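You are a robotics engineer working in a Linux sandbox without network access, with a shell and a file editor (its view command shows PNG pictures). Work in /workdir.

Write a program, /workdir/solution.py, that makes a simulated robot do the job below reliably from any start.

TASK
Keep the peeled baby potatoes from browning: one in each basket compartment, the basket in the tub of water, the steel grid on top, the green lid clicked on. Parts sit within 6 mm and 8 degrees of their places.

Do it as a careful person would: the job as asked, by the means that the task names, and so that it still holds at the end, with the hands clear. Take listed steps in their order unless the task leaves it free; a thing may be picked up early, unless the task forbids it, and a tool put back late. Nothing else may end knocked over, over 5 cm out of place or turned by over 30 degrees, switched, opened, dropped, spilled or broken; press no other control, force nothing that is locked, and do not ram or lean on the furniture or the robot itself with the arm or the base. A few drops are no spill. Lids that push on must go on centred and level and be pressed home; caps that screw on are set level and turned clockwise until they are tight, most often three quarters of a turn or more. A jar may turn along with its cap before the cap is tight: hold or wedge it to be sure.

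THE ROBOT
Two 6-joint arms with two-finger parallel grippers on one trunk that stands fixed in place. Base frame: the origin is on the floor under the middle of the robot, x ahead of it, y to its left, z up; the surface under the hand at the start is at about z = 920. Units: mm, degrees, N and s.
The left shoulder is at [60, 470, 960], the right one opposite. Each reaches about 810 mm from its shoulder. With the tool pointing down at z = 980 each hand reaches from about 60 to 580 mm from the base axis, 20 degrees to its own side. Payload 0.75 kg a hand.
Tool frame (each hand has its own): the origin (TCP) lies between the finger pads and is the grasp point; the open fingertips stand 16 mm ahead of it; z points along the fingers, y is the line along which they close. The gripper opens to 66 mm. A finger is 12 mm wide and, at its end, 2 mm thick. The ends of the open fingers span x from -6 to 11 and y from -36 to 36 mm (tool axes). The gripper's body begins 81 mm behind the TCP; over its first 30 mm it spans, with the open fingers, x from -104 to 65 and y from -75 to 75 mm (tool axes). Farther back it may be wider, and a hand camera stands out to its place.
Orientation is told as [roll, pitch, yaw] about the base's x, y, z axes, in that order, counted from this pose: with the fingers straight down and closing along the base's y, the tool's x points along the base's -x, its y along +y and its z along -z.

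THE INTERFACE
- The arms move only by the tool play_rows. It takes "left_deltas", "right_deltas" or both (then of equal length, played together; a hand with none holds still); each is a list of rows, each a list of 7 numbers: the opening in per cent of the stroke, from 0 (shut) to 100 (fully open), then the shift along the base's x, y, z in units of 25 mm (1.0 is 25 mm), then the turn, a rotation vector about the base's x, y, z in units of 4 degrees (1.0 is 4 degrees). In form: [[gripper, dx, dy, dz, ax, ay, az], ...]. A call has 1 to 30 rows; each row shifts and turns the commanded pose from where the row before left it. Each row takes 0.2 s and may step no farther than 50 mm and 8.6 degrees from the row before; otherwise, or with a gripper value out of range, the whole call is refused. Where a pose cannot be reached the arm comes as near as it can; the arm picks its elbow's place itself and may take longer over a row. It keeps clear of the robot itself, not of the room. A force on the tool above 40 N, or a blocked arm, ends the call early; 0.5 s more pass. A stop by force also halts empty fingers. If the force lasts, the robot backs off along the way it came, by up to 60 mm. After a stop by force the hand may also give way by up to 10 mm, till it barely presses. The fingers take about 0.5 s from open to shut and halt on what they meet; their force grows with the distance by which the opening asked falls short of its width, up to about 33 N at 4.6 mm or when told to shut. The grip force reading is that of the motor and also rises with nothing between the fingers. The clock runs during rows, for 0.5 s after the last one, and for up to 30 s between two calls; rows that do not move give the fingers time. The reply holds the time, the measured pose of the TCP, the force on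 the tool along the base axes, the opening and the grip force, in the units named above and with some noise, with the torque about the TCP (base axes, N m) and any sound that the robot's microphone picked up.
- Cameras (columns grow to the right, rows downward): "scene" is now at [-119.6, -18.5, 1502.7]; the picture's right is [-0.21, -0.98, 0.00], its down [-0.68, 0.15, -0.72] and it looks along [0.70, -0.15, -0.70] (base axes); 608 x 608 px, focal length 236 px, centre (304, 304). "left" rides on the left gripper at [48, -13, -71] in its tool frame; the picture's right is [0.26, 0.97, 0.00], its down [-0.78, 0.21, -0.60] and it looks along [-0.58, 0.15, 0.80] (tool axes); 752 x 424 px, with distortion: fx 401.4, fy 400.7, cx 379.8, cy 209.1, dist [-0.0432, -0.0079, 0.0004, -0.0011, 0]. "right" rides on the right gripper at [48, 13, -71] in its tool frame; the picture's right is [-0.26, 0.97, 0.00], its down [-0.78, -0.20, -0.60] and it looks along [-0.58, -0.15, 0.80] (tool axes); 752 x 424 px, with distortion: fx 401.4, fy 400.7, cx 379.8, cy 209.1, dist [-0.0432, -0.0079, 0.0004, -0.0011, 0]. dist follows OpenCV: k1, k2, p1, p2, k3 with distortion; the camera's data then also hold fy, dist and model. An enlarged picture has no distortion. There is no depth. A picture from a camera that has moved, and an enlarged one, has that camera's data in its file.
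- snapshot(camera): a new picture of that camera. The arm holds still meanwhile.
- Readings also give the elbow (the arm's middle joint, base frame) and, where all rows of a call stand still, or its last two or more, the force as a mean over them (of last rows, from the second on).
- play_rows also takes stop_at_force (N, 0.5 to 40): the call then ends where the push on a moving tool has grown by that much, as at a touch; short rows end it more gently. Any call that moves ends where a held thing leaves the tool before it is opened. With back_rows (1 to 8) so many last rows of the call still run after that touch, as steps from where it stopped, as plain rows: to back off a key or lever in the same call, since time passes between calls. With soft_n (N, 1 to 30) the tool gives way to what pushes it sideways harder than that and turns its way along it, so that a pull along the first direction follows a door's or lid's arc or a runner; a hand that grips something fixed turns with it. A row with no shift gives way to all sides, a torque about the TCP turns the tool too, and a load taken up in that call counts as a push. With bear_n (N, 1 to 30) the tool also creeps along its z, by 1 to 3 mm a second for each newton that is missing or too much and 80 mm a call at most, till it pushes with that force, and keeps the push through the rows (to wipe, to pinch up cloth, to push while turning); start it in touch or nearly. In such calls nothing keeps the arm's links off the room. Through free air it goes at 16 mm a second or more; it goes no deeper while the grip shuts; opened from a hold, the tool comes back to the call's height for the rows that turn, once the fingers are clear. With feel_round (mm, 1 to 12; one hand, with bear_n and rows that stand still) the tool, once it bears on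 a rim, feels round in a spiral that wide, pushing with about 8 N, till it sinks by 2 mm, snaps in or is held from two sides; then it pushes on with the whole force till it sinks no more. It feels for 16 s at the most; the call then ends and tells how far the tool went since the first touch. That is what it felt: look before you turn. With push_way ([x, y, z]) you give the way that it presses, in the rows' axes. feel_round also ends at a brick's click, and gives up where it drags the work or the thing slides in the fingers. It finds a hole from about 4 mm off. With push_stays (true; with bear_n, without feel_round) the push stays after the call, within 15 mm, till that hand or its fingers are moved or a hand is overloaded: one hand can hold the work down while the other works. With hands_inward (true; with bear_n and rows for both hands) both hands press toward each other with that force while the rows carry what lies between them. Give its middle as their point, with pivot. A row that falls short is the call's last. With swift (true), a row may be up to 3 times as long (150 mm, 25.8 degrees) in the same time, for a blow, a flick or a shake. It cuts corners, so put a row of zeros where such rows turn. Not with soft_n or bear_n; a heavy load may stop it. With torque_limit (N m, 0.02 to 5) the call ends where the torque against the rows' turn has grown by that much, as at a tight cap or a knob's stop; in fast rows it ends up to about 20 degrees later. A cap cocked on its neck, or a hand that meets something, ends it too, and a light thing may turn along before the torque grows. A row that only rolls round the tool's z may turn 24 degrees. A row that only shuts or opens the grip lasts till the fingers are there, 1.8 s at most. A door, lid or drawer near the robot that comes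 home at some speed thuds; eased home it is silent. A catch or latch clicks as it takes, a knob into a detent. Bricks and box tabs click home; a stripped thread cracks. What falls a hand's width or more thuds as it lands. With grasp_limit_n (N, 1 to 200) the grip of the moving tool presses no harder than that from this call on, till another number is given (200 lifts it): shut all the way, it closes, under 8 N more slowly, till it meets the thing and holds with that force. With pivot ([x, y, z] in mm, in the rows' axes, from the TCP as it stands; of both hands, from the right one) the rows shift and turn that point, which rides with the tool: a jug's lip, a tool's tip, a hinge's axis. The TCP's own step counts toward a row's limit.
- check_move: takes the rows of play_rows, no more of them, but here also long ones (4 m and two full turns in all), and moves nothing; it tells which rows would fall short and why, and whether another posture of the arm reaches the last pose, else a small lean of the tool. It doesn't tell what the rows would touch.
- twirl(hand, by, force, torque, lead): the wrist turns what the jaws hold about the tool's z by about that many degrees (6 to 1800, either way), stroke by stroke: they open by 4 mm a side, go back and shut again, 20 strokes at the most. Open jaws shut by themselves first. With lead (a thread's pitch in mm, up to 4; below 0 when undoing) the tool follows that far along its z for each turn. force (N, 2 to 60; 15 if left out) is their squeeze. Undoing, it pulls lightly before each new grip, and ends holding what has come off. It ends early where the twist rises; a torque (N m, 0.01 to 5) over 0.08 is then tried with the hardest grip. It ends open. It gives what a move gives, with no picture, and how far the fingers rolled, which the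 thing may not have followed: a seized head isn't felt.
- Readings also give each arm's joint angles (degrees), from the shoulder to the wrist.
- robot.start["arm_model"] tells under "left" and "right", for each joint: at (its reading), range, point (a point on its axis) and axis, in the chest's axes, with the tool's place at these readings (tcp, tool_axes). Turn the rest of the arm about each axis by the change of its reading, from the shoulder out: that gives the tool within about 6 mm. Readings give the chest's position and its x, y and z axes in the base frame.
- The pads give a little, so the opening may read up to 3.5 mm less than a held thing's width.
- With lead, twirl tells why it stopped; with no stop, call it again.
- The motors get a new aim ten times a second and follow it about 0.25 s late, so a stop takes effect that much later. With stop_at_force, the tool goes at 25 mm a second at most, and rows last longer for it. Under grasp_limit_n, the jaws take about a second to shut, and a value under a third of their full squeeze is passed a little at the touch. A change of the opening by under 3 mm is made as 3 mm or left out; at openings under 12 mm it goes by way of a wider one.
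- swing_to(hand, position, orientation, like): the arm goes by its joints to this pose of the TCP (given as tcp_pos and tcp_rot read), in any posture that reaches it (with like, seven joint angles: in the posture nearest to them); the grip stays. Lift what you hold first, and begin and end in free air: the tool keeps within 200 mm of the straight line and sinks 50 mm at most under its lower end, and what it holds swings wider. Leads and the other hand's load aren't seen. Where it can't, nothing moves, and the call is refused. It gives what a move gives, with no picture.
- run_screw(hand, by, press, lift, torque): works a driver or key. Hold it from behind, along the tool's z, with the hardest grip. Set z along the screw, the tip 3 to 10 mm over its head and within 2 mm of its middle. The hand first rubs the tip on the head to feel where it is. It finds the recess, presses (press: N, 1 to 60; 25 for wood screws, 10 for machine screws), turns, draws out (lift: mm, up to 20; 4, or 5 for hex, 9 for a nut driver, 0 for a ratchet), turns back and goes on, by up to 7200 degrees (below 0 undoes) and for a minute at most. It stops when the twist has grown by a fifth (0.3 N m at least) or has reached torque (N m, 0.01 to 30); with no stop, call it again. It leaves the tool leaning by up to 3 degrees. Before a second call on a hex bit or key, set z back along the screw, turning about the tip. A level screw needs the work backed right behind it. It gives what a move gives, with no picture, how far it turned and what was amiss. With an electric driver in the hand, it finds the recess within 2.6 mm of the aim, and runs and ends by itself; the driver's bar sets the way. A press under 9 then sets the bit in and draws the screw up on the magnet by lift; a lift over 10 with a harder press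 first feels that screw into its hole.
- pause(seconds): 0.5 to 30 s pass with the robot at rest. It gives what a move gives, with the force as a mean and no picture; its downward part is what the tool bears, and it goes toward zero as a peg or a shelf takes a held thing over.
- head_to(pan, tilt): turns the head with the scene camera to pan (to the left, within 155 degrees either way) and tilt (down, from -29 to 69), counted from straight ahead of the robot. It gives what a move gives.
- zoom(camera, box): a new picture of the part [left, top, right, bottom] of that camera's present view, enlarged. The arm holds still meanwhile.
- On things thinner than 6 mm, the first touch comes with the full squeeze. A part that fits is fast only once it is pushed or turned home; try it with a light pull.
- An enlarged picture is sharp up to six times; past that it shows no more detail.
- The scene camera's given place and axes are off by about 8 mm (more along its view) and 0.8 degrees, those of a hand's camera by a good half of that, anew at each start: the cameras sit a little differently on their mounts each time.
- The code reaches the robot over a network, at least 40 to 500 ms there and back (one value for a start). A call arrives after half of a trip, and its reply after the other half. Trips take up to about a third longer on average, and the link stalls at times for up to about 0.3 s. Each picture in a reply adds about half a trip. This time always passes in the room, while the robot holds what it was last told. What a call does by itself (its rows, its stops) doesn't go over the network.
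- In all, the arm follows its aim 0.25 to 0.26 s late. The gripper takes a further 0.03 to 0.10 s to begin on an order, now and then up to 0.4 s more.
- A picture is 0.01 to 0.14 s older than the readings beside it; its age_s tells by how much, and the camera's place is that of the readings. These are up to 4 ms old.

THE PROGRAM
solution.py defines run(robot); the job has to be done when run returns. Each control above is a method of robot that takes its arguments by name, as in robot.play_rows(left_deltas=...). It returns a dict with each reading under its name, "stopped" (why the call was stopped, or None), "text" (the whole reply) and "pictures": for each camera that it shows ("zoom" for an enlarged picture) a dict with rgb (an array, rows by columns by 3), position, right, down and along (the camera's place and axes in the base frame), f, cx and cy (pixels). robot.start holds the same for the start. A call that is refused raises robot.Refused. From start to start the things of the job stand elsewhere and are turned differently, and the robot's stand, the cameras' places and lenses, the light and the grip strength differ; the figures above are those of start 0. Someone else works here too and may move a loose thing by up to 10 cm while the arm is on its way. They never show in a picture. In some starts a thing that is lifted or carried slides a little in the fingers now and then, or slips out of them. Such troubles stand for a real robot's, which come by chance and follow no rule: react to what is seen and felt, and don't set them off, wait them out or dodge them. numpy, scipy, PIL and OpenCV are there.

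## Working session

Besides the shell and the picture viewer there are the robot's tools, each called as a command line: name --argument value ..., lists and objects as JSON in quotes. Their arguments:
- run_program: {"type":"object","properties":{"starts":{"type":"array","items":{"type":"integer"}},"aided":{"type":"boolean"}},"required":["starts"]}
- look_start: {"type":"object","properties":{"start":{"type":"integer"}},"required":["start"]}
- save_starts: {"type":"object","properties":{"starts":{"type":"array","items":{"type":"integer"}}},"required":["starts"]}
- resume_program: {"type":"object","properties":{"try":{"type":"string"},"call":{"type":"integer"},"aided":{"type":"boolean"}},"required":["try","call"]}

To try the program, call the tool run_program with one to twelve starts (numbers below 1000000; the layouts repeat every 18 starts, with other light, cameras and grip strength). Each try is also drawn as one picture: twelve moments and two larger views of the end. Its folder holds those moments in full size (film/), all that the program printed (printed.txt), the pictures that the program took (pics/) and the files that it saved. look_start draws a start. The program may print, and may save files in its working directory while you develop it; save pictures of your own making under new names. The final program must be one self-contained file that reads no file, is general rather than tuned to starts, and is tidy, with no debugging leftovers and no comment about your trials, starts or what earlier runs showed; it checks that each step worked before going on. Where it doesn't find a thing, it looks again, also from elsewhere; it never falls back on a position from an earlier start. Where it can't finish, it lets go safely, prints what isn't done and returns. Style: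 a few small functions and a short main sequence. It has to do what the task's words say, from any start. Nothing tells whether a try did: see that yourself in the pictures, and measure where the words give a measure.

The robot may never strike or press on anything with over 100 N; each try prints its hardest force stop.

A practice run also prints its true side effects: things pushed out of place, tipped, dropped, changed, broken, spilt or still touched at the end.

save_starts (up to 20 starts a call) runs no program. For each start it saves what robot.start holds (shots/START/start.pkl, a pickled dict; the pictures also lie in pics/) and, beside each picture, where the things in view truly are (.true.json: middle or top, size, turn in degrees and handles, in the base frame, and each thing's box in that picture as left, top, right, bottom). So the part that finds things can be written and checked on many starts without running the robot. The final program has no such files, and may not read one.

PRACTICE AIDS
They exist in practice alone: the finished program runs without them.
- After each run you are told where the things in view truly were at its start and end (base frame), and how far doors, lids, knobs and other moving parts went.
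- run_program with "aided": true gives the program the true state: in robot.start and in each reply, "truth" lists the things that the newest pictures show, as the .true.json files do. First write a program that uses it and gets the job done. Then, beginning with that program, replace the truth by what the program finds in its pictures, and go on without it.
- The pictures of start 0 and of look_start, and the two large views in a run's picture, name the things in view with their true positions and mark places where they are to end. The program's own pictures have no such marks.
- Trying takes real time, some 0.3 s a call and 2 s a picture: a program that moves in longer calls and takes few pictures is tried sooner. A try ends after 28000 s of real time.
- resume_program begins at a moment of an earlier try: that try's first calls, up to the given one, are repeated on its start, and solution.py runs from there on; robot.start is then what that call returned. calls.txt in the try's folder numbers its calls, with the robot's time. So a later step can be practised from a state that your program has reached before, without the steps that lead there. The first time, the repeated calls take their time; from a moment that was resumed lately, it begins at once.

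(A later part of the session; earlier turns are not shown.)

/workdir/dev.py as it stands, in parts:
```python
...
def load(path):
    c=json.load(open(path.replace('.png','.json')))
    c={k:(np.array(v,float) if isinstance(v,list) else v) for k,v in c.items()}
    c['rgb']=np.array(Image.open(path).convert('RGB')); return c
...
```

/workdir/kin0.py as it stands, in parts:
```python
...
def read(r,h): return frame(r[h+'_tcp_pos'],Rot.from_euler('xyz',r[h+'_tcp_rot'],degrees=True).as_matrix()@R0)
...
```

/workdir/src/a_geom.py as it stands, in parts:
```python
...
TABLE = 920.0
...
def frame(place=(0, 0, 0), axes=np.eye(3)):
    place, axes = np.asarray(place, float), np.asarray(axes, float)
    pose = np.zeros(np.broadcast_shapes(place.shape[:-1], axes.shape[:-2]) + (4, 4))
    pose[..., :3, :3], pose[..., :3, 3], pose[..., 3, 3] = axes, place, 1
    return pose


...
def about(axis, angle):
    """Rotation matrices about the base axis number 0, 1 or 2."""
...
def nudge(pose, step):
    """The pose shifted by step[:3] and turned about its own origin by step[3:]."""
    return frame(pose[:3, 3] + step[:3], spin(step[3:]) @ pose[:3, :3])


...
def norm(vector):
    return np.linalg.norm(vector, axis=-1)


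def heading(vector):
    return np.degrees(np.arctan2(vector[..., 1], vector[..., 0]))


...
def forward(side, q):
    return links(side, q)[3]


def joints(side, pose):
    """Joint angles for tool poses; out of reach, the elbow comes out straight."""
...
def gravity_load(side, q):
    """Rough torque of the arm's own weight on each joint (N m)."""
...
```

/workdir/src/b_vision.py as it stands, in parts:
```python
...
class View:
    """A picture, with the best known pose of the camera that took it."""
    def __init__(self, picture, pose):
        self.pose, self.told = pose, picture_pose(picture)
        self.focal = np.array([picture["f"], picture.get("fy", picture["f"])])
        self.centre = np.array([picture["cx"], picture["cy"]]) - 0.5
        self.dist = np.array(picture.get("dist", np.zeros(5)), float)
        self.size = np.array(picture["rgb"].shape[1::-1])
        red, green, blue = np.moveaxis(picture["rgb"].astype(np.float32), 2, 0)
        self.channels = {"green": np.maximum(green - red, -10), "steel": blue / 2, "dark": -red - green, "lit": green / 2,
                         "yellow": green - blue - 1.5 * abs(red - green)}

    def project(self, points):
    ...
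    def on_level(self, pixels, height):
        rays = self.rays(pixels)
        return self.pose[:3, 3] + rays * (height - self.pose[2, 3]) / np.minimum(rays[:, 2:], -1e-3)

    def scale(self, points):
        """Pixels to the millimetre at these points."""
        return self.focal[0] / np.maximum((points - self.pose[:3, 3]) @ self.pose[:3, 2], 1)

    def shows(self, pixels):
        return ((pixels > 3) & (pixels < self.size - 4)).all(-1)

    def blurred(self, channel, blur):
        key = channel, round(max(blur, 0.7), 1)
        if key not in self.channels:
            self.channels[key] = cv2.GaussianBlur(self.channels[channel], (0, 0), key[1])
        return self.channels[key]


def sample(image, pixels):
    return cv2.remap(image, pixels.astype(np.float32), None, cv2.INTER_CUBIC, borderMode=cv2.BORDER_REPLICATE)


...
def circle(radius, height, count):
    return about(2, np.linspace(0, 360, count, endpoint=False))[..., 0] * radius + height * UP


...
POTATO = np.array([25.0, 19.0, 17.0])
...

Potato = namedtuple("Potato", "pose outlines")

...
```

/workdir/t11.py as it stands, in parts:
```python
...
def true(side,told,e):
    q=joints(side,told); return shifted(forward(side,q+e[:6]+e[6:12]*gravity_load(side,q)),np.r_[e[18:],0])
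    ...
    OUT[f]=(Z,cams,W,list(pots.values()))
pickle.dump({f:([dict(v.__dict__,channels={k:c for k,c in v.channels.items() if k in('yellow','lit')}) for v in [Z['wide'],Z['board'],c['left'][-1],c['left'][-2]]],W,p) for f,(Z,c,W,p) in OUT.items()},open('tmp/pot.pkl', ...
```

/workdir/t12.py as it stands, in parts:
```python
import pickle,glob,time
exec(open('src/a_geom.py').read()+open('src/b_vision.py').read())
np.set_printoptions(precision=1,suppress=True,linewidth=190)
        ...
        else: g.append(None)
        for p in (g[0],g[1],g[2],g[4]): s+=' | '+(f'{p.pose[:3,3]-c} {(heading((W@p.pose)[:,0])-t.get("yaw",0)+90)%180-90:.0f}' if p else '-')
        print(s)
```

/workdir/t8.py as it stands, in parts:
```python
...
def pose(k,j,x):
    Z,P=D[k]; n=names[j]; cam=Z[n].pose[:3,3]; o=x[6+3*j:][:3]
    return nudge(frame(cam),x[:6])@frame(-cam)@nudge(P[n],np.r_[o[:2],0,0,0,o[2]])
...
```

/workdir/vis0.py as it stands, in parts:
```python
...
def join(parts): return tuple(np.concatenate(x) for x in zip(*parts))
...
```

View /workdir/tmp/a.png

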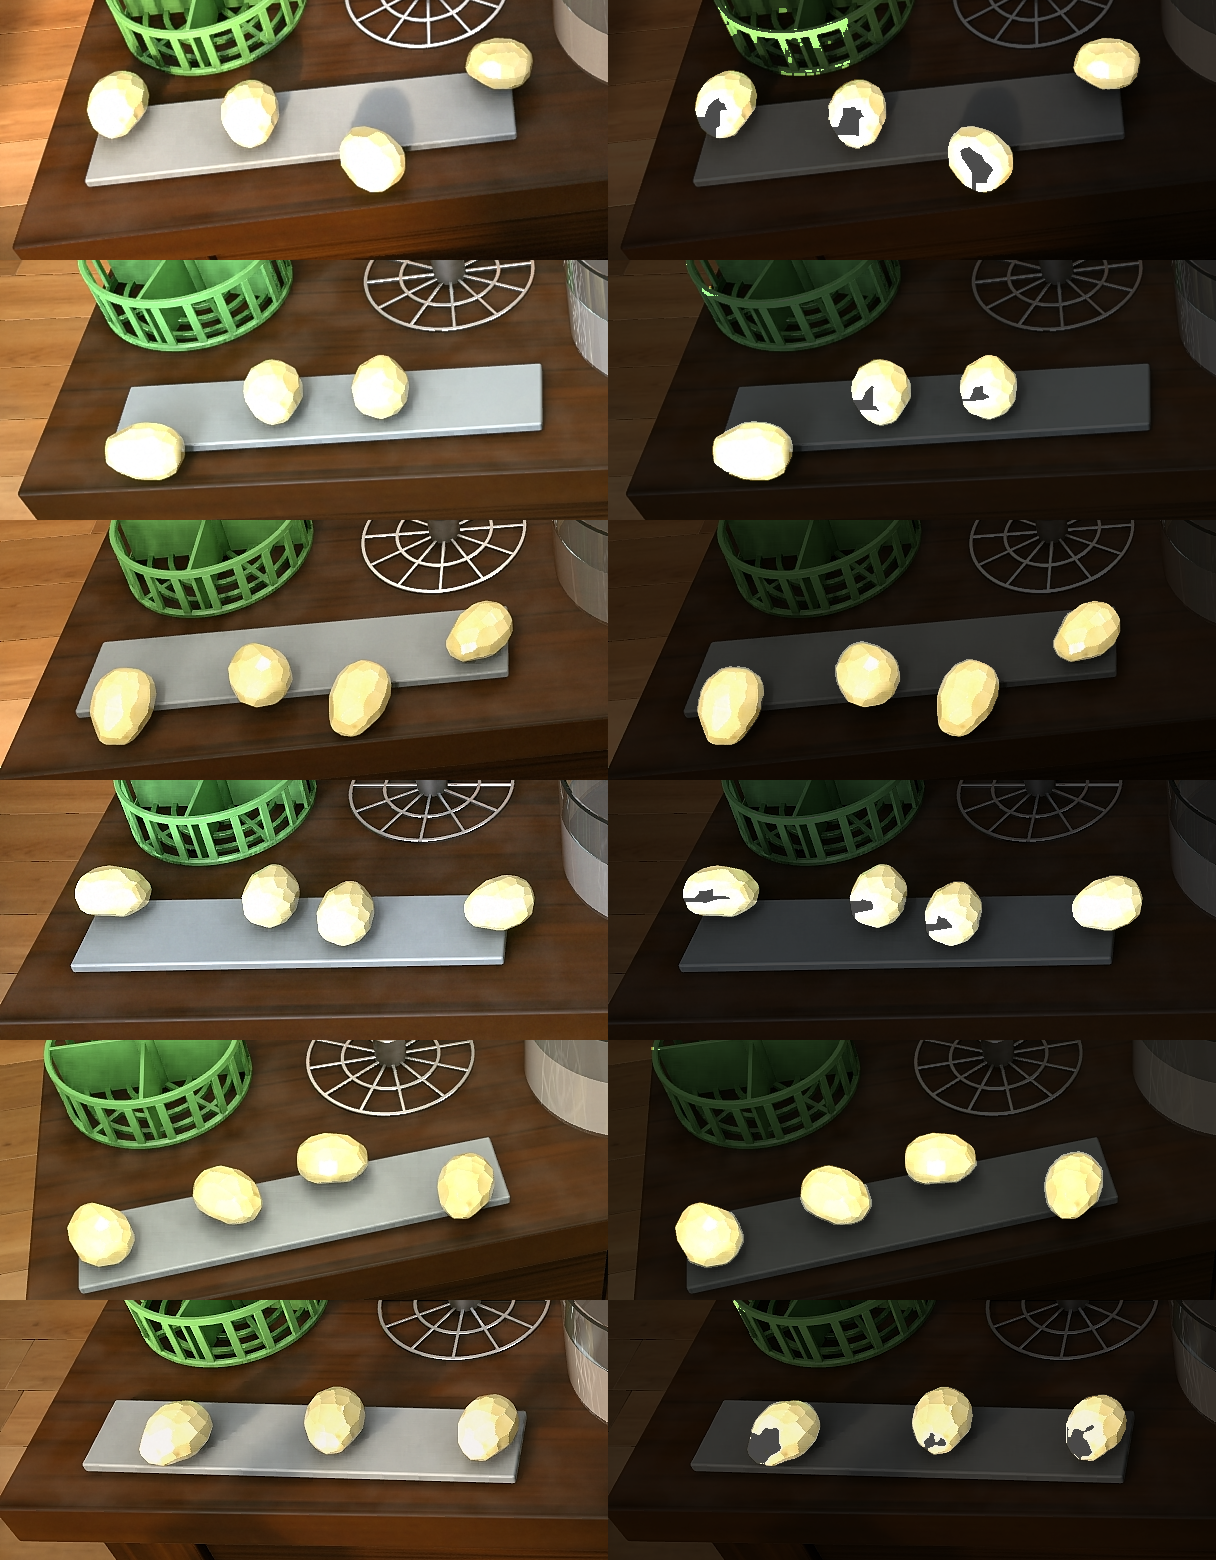

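```bash
cd /workdir; python3 - <<'EOF'
s=open('src/b_vision.py').read()
s=s[:s.index('Potato = namedtuple')]
s=s.replace('''"yellow": green - blue - 1.5 * abs(red - green)}''','''"yellow": green - blue - 1.5 * abs(red - green), "glare": np.minimum(red, green)}''')
s+='''Potato = namedtuple("Potato", "pose outlines match")


def potato_masks(view):
    """Pale yellow areas, with and without the white glare that adjoins them."""
    yellow = ((view.blurred("yellow", 1) > 14) & (view.blurred("lit", 1) > 45)).astype(np.uint8)
    yellow = cv2.morphologyEx(yellow, cv2.MORPH_OPEN, np.ones((3, 3)))
    masks = yellow | (view.blurred("glare", 1) > 232), cv2.morphologyEx(yellow, cv2.MORPH_CLOSE, np.ones((9, 9)))
    return [binary_fill_holes(mask).astype(np.uint8) for mask in masks], yellow


def outline_misfit(x, outline):
    axes = about(2, x[3]) / (POTATO * x[4])
    eye, rays = (outline[0] - x[:3]) @ axes, outline[1] @ axes
    return (norm(np.cross(eye, rays)) / norm(rays) - 1) * POTATO[1]


def fit_potato(place, outlines, height_spread=4.0):
    """The lying potato whose outline fits the rays seen from one or more places."""
    def misfit(x):
        return np.concatenate([np.arctan(outline_misfit(x, outline) / 2) for outline in outlines]
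                              + [[(x[2] - place[2]) / height_spread, (x[4] - 1) / 0.08]])

    x = min((least_squares(misfit, [*place, turn, 1], x_scale=[1, 1, 1, 10, 0.05], max_nfev=25) for turn in (0, 60, 120)),
            key=lambda result: result.cost).x
    match = min(np.mean(abs(outline_misfit(x, outline)) < 2.5) for outline in outlines) * (0.82 < x[4] < 1.25)
    return Potato(frame(x[:3], about(2, x[3])), outlines, match)


def find_potatoes(view, wanted, height=TABLE + 21):
    """Potato-sized, potato-shaped blobs at places for which wanted(place) holds."""
    found = []
    masks, yellow = potato_masks(view)
    for mask in masks:
        depth = cv2.distanceTransform(mask, cv2.DIST_L2, 5)
        border = np.argwhere((depth > 0) & (depth < 1.2))[:, ::-1]
        border = border[view.shows(border)]
        while depth.max() > 4:
            radius, pixel = float(depth.max()), np.array(np.unravel_index(depth.argmax(), depth.shape)[::-1])
            cv2.circle(depth, tuple(map(int, pixel)), int(1.6 * radius), 0, -1)
            place, near = view.on_level(pixel, height)[0], border[norm(border - pixel) < 1.9 * radius]
            coloured = sample(yellow, (pixel + circle(0.8 * radius, 0, 24)[:, :2])[None]).mean() > 0.2
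            if (coloured and 11 < radius / view.scale(place) < 28 and len(near) > 3 * radius and wanted(place)
                    and all(norm(place - other.pose[:3, 3]) > 28 for other in found)):
                near = near[np.argsort(heading(near - pixel))][np.linspace(0, len(near) - 1, 48).astype(int)]
                found += [p for p in [fit_potato(place, [(view.pose[:3, 3], view.rays(near))])] if p.match > 0.6]
    return found
'''
open('src/b_vision.py','w').write(s)
s=open('t11.py').read().replace("('yellow','lit')","('yellow','lit','glare')")
open('t11.py','w').write(s)
s=open('t12.py').read().replace("-90:.0f}'","-90:.0f} {p.match:.1f}'")
open('t12.py','w').write(s)
EOF
python3 t11.py >/dev/null; python3 t12.py
```

```text
start12 4 [4, 4, 4, 1] 0.3
   [377.0, 270.0, 939.0] -54.0 tilt 49 | [-2.9 -1.6  2.1] 5 1.0 | [-0.7 -1.7  2.2] 13 1.0 | [ 2.  -2.7  1.7] -1 1.0 | [ 1.1 -0.3 -0.9] 2 0.9
   [369.0, 201.0, 936.0] 104.0 tilt 22 | [-5.2  0.1  5.2] 9 1.0 | [-4.   0.2  5.1] 7 1.0 | [1.5 0.1 5. ] -3 0.9 | [0.1 2.2 0.5] 2 0.9
   [426.0, 143.0, 945.0] 179.0 tilt 3 | [ 3.2  2.7 -4. ] 7 0.9 | [ 2.1  2.1 -3.9] 3 1.0 | [-1.6  2.2 -3.6] 3 1.0 | [-1.2  1.1 -0.5] 3 1.0
   [437.0, 43.0, 945.0] 91.0 tilt 3 | [ 5.4  0.7 -3.9] -4 1.0 | [ 4.5  1.3 -3.9] -3 1.0 | [ 0.5 -0.7 -3.1] 12 1.0 | [-0.5  0.9  1. ] -0 1.0
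start15 4 [4, 5, 3, 2] 0.5
    false 1 [697.4 333.8 941.3]
   [343.0, 264.0, 945.0] 0.0 tilt 3 | [ 4.1 -0.5 -3.9] 5 1.0 | [ 3.8  0.7 -3.8] 4 1.0 | [ 1.1  2.7 -3.8] 11 1.0 | [ 1.1 -0.8 -0.6] 5 1.0
   [321.0, 168.0, 945.0] 7.0 tilt 3 | [ 6.3  0.9 -3.8] 8 0.8 | [ 5.   1.  -3.8] 3 0.7 | [ 2.2  1.1 -3.7] 7 1.0 | [ 2.7  0.  -1.6] 5 0.7
   [277.0, 82.0, 940.0] -138.0 tilt 37 | [-0.8 -1.8  1. ] 0 1.0 | [-2.2 -1.3  1.1] -3 0.9 | [ 0.7 -1.3  0.6] 5 1.0 | [ 0.1 -0.6 -2.2] 1 0.9
   [345.0, -12.0, 945.0] -107.0 tilt 3 | [ 1.2  0.1 -3.8] 7 1.0 | [ 2.  -0.5 -3.9] 3 0.9 | - | -
start17 4 [4, 3, 4, 1] 0.4
    false 0 [ 744.8 -599.2  942.1]
    false 2 [473.8 695.3 941.9]
   [314.0, 331.0, 945.0] -1.0 tilt 3 | [ 7.3  1.6 -4. ] 4 1.0 | [ 5.   1.3 -3.9] 4 1.0 | [-0.2  5.6 -3.9] 2 1.0 | [ 1.3 -1.3  1.3] 2 1.0
   [320.0, 257.0, 945.0] 12.0 tilt 3 | [ 7.5  1.5 -4.1] 1 1.0 | [ 5.1  1.7 -3.9] 1 1.0 | [ 0.1  3.4 -4. ] 4 0.9 | [ 1.6 -0.3  0.2] 2 0.9
   [282.0, 151.0, 938.0] -35.0 tilt 23 | [-1.8 -4.1  3. ] 25 1.0 | [-2.  -2.4  3.2] 16 1.0 | [ 2.3 -2.3  2.6] -5 1.0 | [ 0.3 -1.3 -0.5] 8 0.9
   [515.0, -47.0, 936.0] 111.0 tilt 22 | - | - | - | -
start23 4 [5, 3, 3, 1] 0.4
    false 0 [618.8 360.3 940.5]
   [362.0, 247.0, 945.0] 0.0 tilt 3 | [ 2.2  1.4 -3.9] 1 0.9 | [ 4.1  1.  -3.8] 1 1.0 | [ 0.2  1.1 -3.7] 5 1.0 | [ 1.6 -0.2 -1.1] 3 1.0
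   [349.0, 353.0, 945.0] -29.0 tilt 3 | [ 3.5  0.9 -3.8] 25 1.0 | [ 3.6  1.4 -3.8] 8 1.0 | [-0.6  2.8 -3.8] 11 1.0 | [ 1.2 -0.3 -0.9] 8 1.0
   [332.0, 27.0, 936.0] -88.0 tilt 22 | [-4.2  0.3  4.8] -2 1.0 | - | - | -
   [358.0, 140.0, 945.0] -19.0 tilt 3 | [ 2.6 -0.8 -3.9] 16 1.0 | [ 3.5 -0.3 -3.9] 4 1.0 | [-1.1 -0.3 -3.8] 4 1.0 | [ 0.7 -0.7 -0.9] 3 1.0
start26 4 [6, 4, 4, 2] 0.4
    false 0 [ 748.8 -608.4  942. ]
    false 0 [575.3 303.8 940.4]
   [318.0, 340.0, 945.0] -4.0 tilt 3 | [ 4.1  1.  -3.7] 5 0.9 | [ 3.9  1.1 -3.8] 1 1.0 | [-0.2  3.4 -4. ] 8 0.7 | [ 1.3 -0.9 -0.6] -1 0.7
   [325.0, 281.0, 945.0] -13.0 tilt 3 | [ 4.2  1.2 -3.6] 7 1.0 | [ 3.8  0.9 -3.8] 3 1.0 | [-0.7  2.9 -3.6] 5 0.7 | [ 0.7 -1.   0.3] 3 0.6
   [323.0, 190.0, 945.0] -178.0 tilt 3 | [ 0.5  1.5 -3.8] 6 1.0 | [ 0.9  1.8 -3.9] 2 1.0 | [-1.3  2.2 -4.3] 10 0.8 | [-1.3  0.9 -1.2] 3 0.8
   [281.0, 122.0, 939.0] -105.0 tilt 32 | [-1.9 -1.2  2.2] 2 1.0 | [-2.1 -1.4  2.2] -4 1.0 | [ 0.5 -1.4  1.2] 3 0.9 | [ 1.  -0.2 -2.2] -5 0.7
start29 4 [5, 4, 4, 1] 0.4
    false 0 [624.7 144.8 940.5]
   [354.0, 164.0, 945.0] -156.0 tilt 3 | [-0.7 -0.8 -3.5] 7 1.0 | [ 0.7  0.2 -3.8] 3 1.0 | [-0.8  2.7 -4. ] -2 1.0 | [-1.2 -0.2 -1.2] 1 1.0
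   [365.0, 77.0, 945.0] 42.0 tilt 3 | [ 2.6  1.1 -3.4] 8 1.0 | [ 4.2  1.5 -3.7] 3 1.0 | [ 1.9  3.  -3.7] 1 1.0 | [ 1.5  1.2 -0.6] 4 1.0
   [382.0, 2.0, 945.0] 78.0 tilt 3 | [ 1.9  1.4 -3.5] -3 1.0 | [ 4.1  1.1 -3.8] -2 1.0 | [ 1.5  1.9 -3.8] 2 1.0 | [ 0.9  1.2 -0.4] 1 1.0
   [335.0, -85.0, 945.0] -28.0 tilt 3 | [ 4.4 -0.8 -3.3] 0 1.0 | [ 4.1 -1.2 -3.7] 1 1.0 | [-0.5 -0.3 -4. ] 6 1.0 | [ 0.4 -0.9  0.7] -2 1.0
start38 4 [5, 4, 4, 2] 0.5
    false 0 [630.6 295.3 940.5]
   [372.0, 292.0, 945.0] -6.0 tilt 3 | [ 3.9  1.5 -3.7] 1 1.0 | [ 3.9  1.4 -3.8] 1 1.0 | [ 0.2  3.2 -3.6] 3 1.0 | [ 0.7 -0.3 -0.1] 1 1.0
   [321.0, 228.0, 936.0] 50.0 tilt 23 | [-2.1 -1.2  5.3] -4 1.0 | [-2.9 -1.   5.2] -3 1.0 | [ 2.8 -0.3  4.6] -3 1.0 | [1.1 1.3 0.5] -1 0.9
   [372.0, 142.0, 945.0] 180.0 tilt 3 | [ 0.8  1.7 -3.7] 9 1.0 | [ 1.3  1.6 -3.8] 3 1.0 | [-1.6  3.2 -3.7] 9 1.0 | [-1.2  1.6 -1.1] 6 1.0
   [347.0, 45.0, 945.0] 113.0 tilt 3 | [ 4.   2.9 -3.7] 9 1.0 | [ 3.4  2.4 -3.9] 1 1.0 | [-1.9  3.9 -3.8] -2 1.0 | [-0.4  2.7 -0. ] -0 1.0
start4 4 [8, 3, 3, 1] 0.4
    false 0 [568.3 426.1 941.2]
    false 0 [637.1 422.4 940.8]
    false 0 [720.7 293.6 941.2]
    false 0 [677.1 307.2 940.7]
   [368.0, 330.0, 939.0] -90.0 tilt 30 | [ 0.1 -2.9  2.2] -17 0.9 | [-2.3 -2.3  2.4] -11 1.0 | [ 1.2 -0.5  1.8] 1 1.0 | [0.5 0.2 0.5] 4 0.9
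   [413.0, 250.0, 945.0] 8.0 tilt 3 | [ 6.6  0.7 -3.9] 7 1.0 | [ 4.6  1.2 -3.8] 4 0.9 | [ 0.6  2.  -3.7] 7 1.0 | [ 1.6 -0.1 -0.6] 5 0.9
   [416.0, 174.0, 945.0] -179.0 tilt 3 | [ 2.2  0.5 -3.9] 11 1.0 | [ 0.9  1.4 -3.9] 6 0.9 | [-2.1  2.1 -3.6] 3 1.0 | [-1.4  1.  -1.4] 5 0.9
   [541.0, -183.0, 936.0] -39.0 tilt 22 | [-4.4 -0.5  5.1] -3 1.0 | - | - | -
start45 4 [5, 4, 4, 2] 0.4
    false 0 [625.4 289.  940.7]
   [332.0, 291.0, 941.0] -14.0 tilt 39 | [4.1 1.5 0.6] 25 0.9 | [2.5 0.7 0.4] 24 1.0 | [ 2.1  2.4 -0.2] 58 1.0 | [ 0.7 -0.8  3.4] 24 0.8
   [347.0, 202.0, 945.0] -146.0 tilt 3 | [ 2.4  2.1 -3.5] 5 1.0 | [ 1.6  0.9 -3.8] 3 1.0 | [-0.9  2.1 -3.8] 3 1.0 | [-0.3  0.3 -1.4] 3 1.0
   [323.0, 133.0, 938.0] -27.0 tilt 20 | [-0.1 -1.2  3.5] 18 1.0 | [-1.3 -2.1  3.3] 14 1.0 | [ 2.7 -1.7  2.6] 9 1.0 | [ 2.1 -1.  -0.8] 10 0.9
   [366.0, 50.0, 945.0] -53.0 tilt 3 | [ 2.   0.2 -3.8] 1 1.0 | [ 2.5 -0.9 -3.8] 3 1.0 | [-0.4 -0.5 -3.6] 1 1.0 | [ 0.2 -0.9 -1.3] 1 1.0
start50 4 [4, 4, 5, 2] 0.4
    false 2 [685.5 309.1 940.5]
   [445.0, 364.0, 945.0] 82.0 tilt 3 | [ 5.5  1.9 -4. ] -4 0.9 | [ 4.   2.5 -3.9] -0 1.0 | [ 2.8  7.5 -4.3] 6 0.8 | [ 1.1  1.  -0.7] -5 0.8
   [440.0, 249.0, 945.0] -176.0 tilt 3 | [ 3.1  1.3 -4.1] 13 0.9 | [ 2.3  1.8 -3.9] 6 0.9 | [ 0.5  2.5 -4. ] 10 1.0 | [ 0.7  1.3 -2.3] 8 0.9
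   [422.0, 192.0, 945.0] 180.0 tilt 3 | [ 2.   1.5 -4.2] 11 0.9 | [ 1.8  1.5 -3.9] 6 0.9 | [ 0.2  1.8 -3.9] 3 0.9 | [ 0.5  1.2 -2.6] 4 0.9
   [428.0, 85.0, 945.0] -72.0 tilt 3 | [ 4.2 -2.4 -4.1] -5 1.0 | [ 2.8 -1.2 -3.9] 3 1.0 | [-0.3 -1.3 -4.2] -2 1.0 | [ 0.9 -1.7 -1.9] 3 1.0
start67 4 [4, 4, 4, 1] 0.3
   [357.0, 310.0, 945.0] -5.0 tilt 3 | [ 4.7  1.5 -3.8] 3 1.0 | [ 4.5  1.3 -3.8] 2 1.0 | [ 0.6  2.5 -3.7] 5 1.0 | [ 1.4 -0.6 -0.6] 3 1.0
   [358.0, 236.0, 945.0] 8.0 tilt 3 | [ 4.7  1.5 -3.8] 6 1.0 | [ 4.1  1.6 -3.8] 2 1.0 | [ 0.3  1.7 -3.5] 6 0.9 | [ 1.2 -0.  -0.8] 3 0.9
   [360.0, 160.0, 945.0] -179.0 tilt 3 | [ 1.1  1.8 -3.9] 5 1.0 | [ 0.9  1.7 -3.9] 3 1.0 | [-1.7  1.5 -3.6] 4 1.0 | [-1.2  0.8 -1.6] 3 1.0
   [360.0, 88.0, 945.0] -11.0 tilt 3 | [ 4.1  0.1 -3.9] 3 1.0 | [ 3.9  0.2 -3.8] 2 1.0 | [ 0.6 -0.1 -3.7] 4 1.0 | [ 1.2 -0.3 -0.8] 3 1.0
```

```bash
cd /workdir; python3 - <<'EOF'
s=open('src/b_vision.py').read()
s=s.replace("11 < radius / view.scale(place) < 28 and len(near) > 3 * radius","14 < radius / view.scale(place) < 26 and len(near) > 3 * radius")
open('src/b_vision.py','w').write(s)
EOF
cat > t13.py <<'EOF'
import pickle,glob,time
exec(open('src/a_geom.py').read()+open('src/b_vision.py').read())
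np.set_printoptions(precision=2,suppress=True,linewidth=190)
D=pickle.load(open('tmp/pot.pkl','rb'))
def mk(d):
    v=View.__new__(View); v.__dict__.update(d); return v
R=[]
for f,(vs,W,pots) in D.items():
    vs=[mk(d) for d in vs]; C=np.array([p['centre'] for p in pots])
    for k,v in enumerate(vs):
        m=potato_masks(v)[0][0]; dt=cv2.distanceTransform(m,cv2.DIST_L2,5)
        for p in find_potatoes(v,lambda p:200<p[0]<800 and abs(p[1])<700):
            q=(W@p.pose)[:3,3]; u=v.project(p.pose[:3,3]); x,y=u.round().astype(int)
            ok=norm(C-q).min()<15; row=[k,dt[y-3:y+4,x-3:x+4].max()/v.scale(p.pose[:3,3]),p.match,v.channels['lit'][y-3:y+4,x-3:x+4].mean()*2]
            if ok: R.append(row)
            else: print(f[9:-8],q,np.array(row))
R=np.array(R)
for k in range(4): r=R[R[:,0]==k]; print(k,len(r),r.min(0),np.median(r,0),r.max(0))
EOF
python3 t13.py
```

```text
Traceback (most recent call last):
  File "/workdir/t13.py", line 14, in <module>
    ok=norm(C-q).min()<15; row=[k,dt[y-3:y+4,x-3:x+4].max()/v.scale(p.pose[:3,3]),p.match,v.channels['lit'][y-3:y+4,x-3:x+4].mean()*2]
                                  ~~~~~~~~~~~~~~~~~~~~~~~^^
ValueError: zero-size array to reduction operation maximum which has no identity
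```

```bash
cd /workdir; sed -i 's/x,y=u.round().astype(int)/x,y=np.maximum(u.round().astype(int),3)/' t13.py; python3 t13.py
```

```text
start15 [697.37 333.81 941.35] [  1.     8.89   0.9  232.  ]
start17 [ 744.84 -599.2   942.08] [  0.    28.83   0.83 238.98]
start17 [473.81 695.31 941.85] [  2.    16.29   0.83 255.  ]
start23 [ 804.5  -548.55  941.29] [  0.    23.08   1.   241.88]
start26 [ 748.79 -608.41  942.  ] [  0.    25.62   1.   247.76]
start4 [568.29 426.13 941.18] [  0.    14.89   0.62 177.98]
start4 [798.33 428.35 941.41] [  0.    30.39   0.94 177.59]
start4 [677.07 307.16 940.71] [  0.    12.12   0.6  147.12]
start45 [625.45 288.97 940.7 ] [  0.    15.05   0.62 137.22]
0 43 [  0.    17.82   0.81 234.29] [  0.    20.53   1.   252.1 ] [  0.    23.87   1.   254.86]
1 41 [  1.    17.88   0.73 234.73] [  1.    20.04   1.   252.33] [  1.    21.66   1.   254.82]
2 40 [  2.    12.92   0.67 173.49] [  2.    19.23   1.   235.89] [  2.    21.08   1.   254.86]
3 15 [  3.    11.64   0.75 179.8 ] [  3.    19.32   1.   238.55] [  3.    20.24   1.   254.67]
```

```bash
cd /workdir; python3 - <<'EOF'
import pickle,json,glob,numpy as np
for s in range(18):
    T=[]
    for f in glob.glob(f'shots/{s}/pics/*.true.json'):
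        d=json.load(open(f)); T+= d if isinstance(d,list) else d.get('things',d.get('truth',[]))
    D={}
    for t in T:
        if 'centre' in t: D.setdefault(t['name'].split()[-1],set()).add(tuple(t['centre']))
    tub=np.array(list(D['tub'])[0])
    print(s,tub[:2],' '.join(f"{n}:{[tuple((np.array(c)-tub)[:2].astype(int).tolist()) for c in v]}" for n,v in sorted(D.items()) if n!='tub').replace(', ',','))
EOF
```

```text
0 [ 395. -190.] basket:[(76,352)] board:[(-76,248)] grid:[(69,177)] jug:[(235,140)] lid:[(47,-312)] potato:[(-118,145),(-58,269),(-74,210),(-79,360)]
1 [ 395. -240.] basket:[(60,355)] drawer:[(64,-260)] grid:[(83,190)] lid:[(12,-220)] potato:[(-99,388),(-69,227),(-117,-43)]
2 [445. -90.] basket:[(51,342)] board:[(-73,270)] grid:[(45,177)] lid:[(20,-264)] potato:[(-73,382),(-124,318),(-73,232),(-98,135)]
3 [445. -90.] basket:[(78,355)] board:[(-74,285)] drawer:[(64,-260)] grid:[(67,179)] lid:[(4,-225)] potato:[(-130,317),(-125,203),(-70,397),(-101,138)]
4 [495. -40.] basket:[(62,379)] board:[(-81,252)] grid:[(68,180)] lid:[(17,-330)] potato:[(-79,214),(-127,370),(46,-143),(-82,290)]
5 [445.  10.] basket:[(62,354)] board:[(-84,258)] grid:[(68,171)] jug:[(235,140)] lid:[(-14,-244)] potato:[(-96,343),(-113,17),(-83,237),(-87,130)] sponge:[(225,360)]
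6 [ 395. -240.] basket:[(59,336)] board:[(-73,270)] grid:[(88,169)] jug:[(235,140)] lid:[(-11,-229)] potato:[(-73,232),(-62,374),(-120,301),(-98,139)]
7 [445. -90.] basket:[(49,354)] board:[(-73,270)] grid:[(55,179)] lid:[(27,-220)] potato:[(-73,382),(-96,295),(-61,208),(-98,126)]
8 [395. -40.] basket:[(60,355)] board:[(-73,268)] grid:[(85,177)] jug:[(235,140)] lid:[(26,-269)] potato:[(-114,162),(-70,321),(-77,380),(-72,230)] sponge:[(225,360)]
9 [445. -90.] basket:[(52,355)] board:[(-73,270)] grid:[(51,172)] jug:[(235,140)] lid:[(17,-295)] potato:[(-79,140),(-122,223),(-113,381),(-98,292)]
10 [445. -90.] basket:[(60,355)] board:[(-73,270)] grid:[(76,194)] jug:[(235,140)] lid:[(29,-285)] potato:[(-73,382),(-118,210),(-55,304),(-55,131)]
11 [ 445. -240.] basket:[(75,367)] board:[(-87,273)] grid:[(60,182)] lid:[(-24,-242)] potato:[(-91,404),(-63,242),(-80,317),(-110,155)]
12 [495. -90.] basket:[(67,348)] board:[(-69,271)] grid:[(55,175)] lid:[(36,-313)] potato:[(-118,360),(-69,233),(-126,291),(-58,133)]
13 [445. -90.] basket:[(58,357)] board:[(-86,288)] grid:[(65,187)] lid:[(15,-334)] potato:[(-85,178),(-88,400),(-87,326),(-85,250)]
14 [495. -40.] basket:[(72,362)] board:[(-73,270)] grid:[(90,194)] lid:[(-34,-228)] potato:[(-50,404),(-67,125),(-73,232),(-55,289)]
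15 [ 395. -140.] basket:[(60,355)] board:[(-73,270)] grid:[(60,182)] jug:[(235,140)] lid:[(0,-256)] potato:[(-74,308),(-52,404),(-118,222),(-50,128)]
16 [445. -90.] basket:[(69,362)] board:[(-73,270)] grid:[(54,181)] lid:[(19,-280)] potato:[(-99,171),(-71,292),(-65,382),(-75,232)]
17 [395. -40.] basket:[(76,359)] board:[(-71,260)] drawer:[(64,-260)] grid:[(82,194)] jug:[(235,140)] lid:[(26,-244)] potato:[(-75,297),(-81,371),(-113,191),(295,-541)] sponge:[(225,360)]
```

```bash
cd /workdir; cat > t14.py <<'EOF'
import glob,re
exec(open('src/a_geom.py').read())
np.set_printoptions(precision=2,suppress=True,linewidth=190)
ALL=[]
for f in sorted(glob.glob('runs/006_*/printed.txt')):
    prev={}
    for l in open(f):
        m=re.match(r'(left|right) \[(.*?)\] \[(.*?)\] \[(.*?)\]',l)
        if not m: continue
        h=m[1]; p,q,g=[np.array(re.findall(r'-?\d+\.?\d*',x),float) for x in m.groups()[1:]]
        T=forward(h,q); e=joints(h,nudge(T,g))-q
        if h in prev: ALL.append((f,h,q-prev[h],gravity_load(h,q),e))
        prev[h]=q
for j in range(6):
    A=np.array([[np.tanh(d[j]/1.5),G[j],1] for f,h,d,G,e in ALL if abs(d[j])>4]); y=np.array([e[j] for f,h,d,G,e in ALL if abs(d[j])>4])
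    x=np.linalg.lstsq(A,y,rcond=None)[0]; print(j+1,len(y),x,'rms',(y-A@x).std().round(2),'load range',A[:,1].min().round(2),A[:,1].max().round(2))
for f in sorted(set(a[0] for a in ALL))[:12]:
  for hh in('left','right'):
    s=f[9:-12]+hh[0]
    for j in range(6):
        u=[e[j] for ff,h,d,G,e in ALL if ff==f and h==hh and d[j]>4]; dn=[e[j] for ff,h,d,G,e in ALL if ff==f and h==hh and d[j]<-4]
        s+=f' | {np.mean(u) if u else 0:5.2f} {np.mean(dn) if dn else 0:5.2f}'
    print(s)
EOF
python3 t14.py
```

```text
1 131 [0.1  0.   0.03] rms 0.41 load range 0.0 0.0
2 131 [-0.46  0.25 -0.35] rms 0.77 load range 2.09 7.86
3 134 [-0.03 -0.56  0.91] rms 1.35 load range 3.2 3.85
4 74 [0.65 4.97 0.4 ] rms 0.71 load range -0.19 0.29
5 116 [-0.25  3.33  1.1 ] rms 1.08 load range -0.11 0.41
6 153 [-0.21  3.6  -0.22] rms 0.48 load range -0.06 0.03
start1l |  0.04 -0.08 |  0.93  0.94 | -0.98 -1.19 |  0.36  0.68 |  1.14  1.76 | -0.28  0.04
start1r |  0.13 -0.31 |  0.38  0.48 | -0.21  0.05 |  0.62  0.00 | -0.30  1.20 |  0.02 -0.06
start12l | -0.39 -0.03 |  1.00  0.88 | -0.98 -1.00 |  0.08  0.41 |  0.55  2.15 | -0.68 -0.09
start12r |  0.22 -0.34 |  0.92  1.78 | -1.93 -1.42 |  0.00 -0.23 |  0.00  2.52 | -0.49  0.01
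start15l | -0.15 -0.02 |  1.05  1.23 | -0.61 -1.29 |  0.27  1.13 |  1.12  1.66 | -0.67 -0.02
start15r |  0.13 -0.59 |  0.47  0.84 | -1.07 -0.68 |  0.17 -0.10 |  0.29  1.91 | -0.16 -0.38
start17l | -0.09  0.08 |  0.25  0.77 | -0.48 -0.05 |  0.83  1.69 |  0.80  1.10 | -0.32 -0.09
start17r |  0.04 -0.08 |  0.65  1.37 | -0.80 -0.53 |  0.00  0.87 |  2.53  1.42 | -0.56  0.01
start23l |  0.10  0.21 |  0.59  0.99 | -0.80 -0.46 |  0.77  1.67 |  1.02  1.49 | -0.51  0.11
start23r |  0.21  0.15 |  0.85  1.69 | -2.21 -0.76 |  0.00  0.64 |  0.00  1.50 | -0.67  0.03
start26l |  0.18  0.22 |  0.15  0.80 | -0.90  0.02 |  0.68  1.76 |  0.74  1.36 | -0.30  0.13
start26r |  0.33 -0.53 |  0.91  1.50 | -1.52 -1.73 |  0.00 -0.46 |  3.55  2.42 | -0.14 -0.01
start29l |  0.04  0.00 |  1.19  1.41 | -0.75 -0.53 |  0.53  1.02 |  0.18  1.63 | -0.17 -0.05
start29r | -0.07 -0.27 |  0.74  1.05 | -0.92 -0.73 |  0.27  0.30 |  0.00  1.77 | -0.36 -0.08
start38l |  0.19  0.18 |  0.42  1.06 | -0.94 -0.72 |  1.15  1.83 |  1.00  2.14 | -0.46 -0.03
start38r |  0.26 -0.36 |  0.83  1.68 | -1.63 -1.39 |  0.00 -0.27 |  3.17  2.47 | -0.42 -0.07
start4l | -0.13 -0.08 |  1.80  1.72 | -1.19 -2.52 | -0.30  0.26 |  1.84  2.54 | -0.41  0.06
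start4r |  0.16 -0.43 |  0.71  1.73 | -2.25 -1.01 |  0.00 -0.45 |  0.00  2.53 | -0.47 -0.06
start45l |  0.35  0.13 |  0.73  1.16 | -1.22 -1.04 |  1.02  1.78 |  1.07  2.30 | -0.51  0.05
start45r |  0.07 -0.52 |  0.65  1.56 | -1.66 -1.35 |  0.00 -0.13 |  3.76  2.43 | -0.65 -0.36
start50l |  0.23  0.17 |  1.45  1.18 | -0.77 -2.14 |  0.59  1.72 |  0.95  1.08 | -0.51  0.03
start50r |  0.36 -0.47 |  1.00  1.60 | -2.32 -2.07 |  0.00 -0.43 |  0.00  2.71 | -0.51 -0.41
start67l |  0.45  0.10 |  0.12  0.97 | -0.88  0.28 |  0.93  1.45 |  0.55  2.11 | -0.29  0.10
start67r |  0.22 -0.47 |  0.91  1.51 | -1.17 -1.59 |  0.00 -0.20 |  0.00  2.28 | -0.27 -0.24
```

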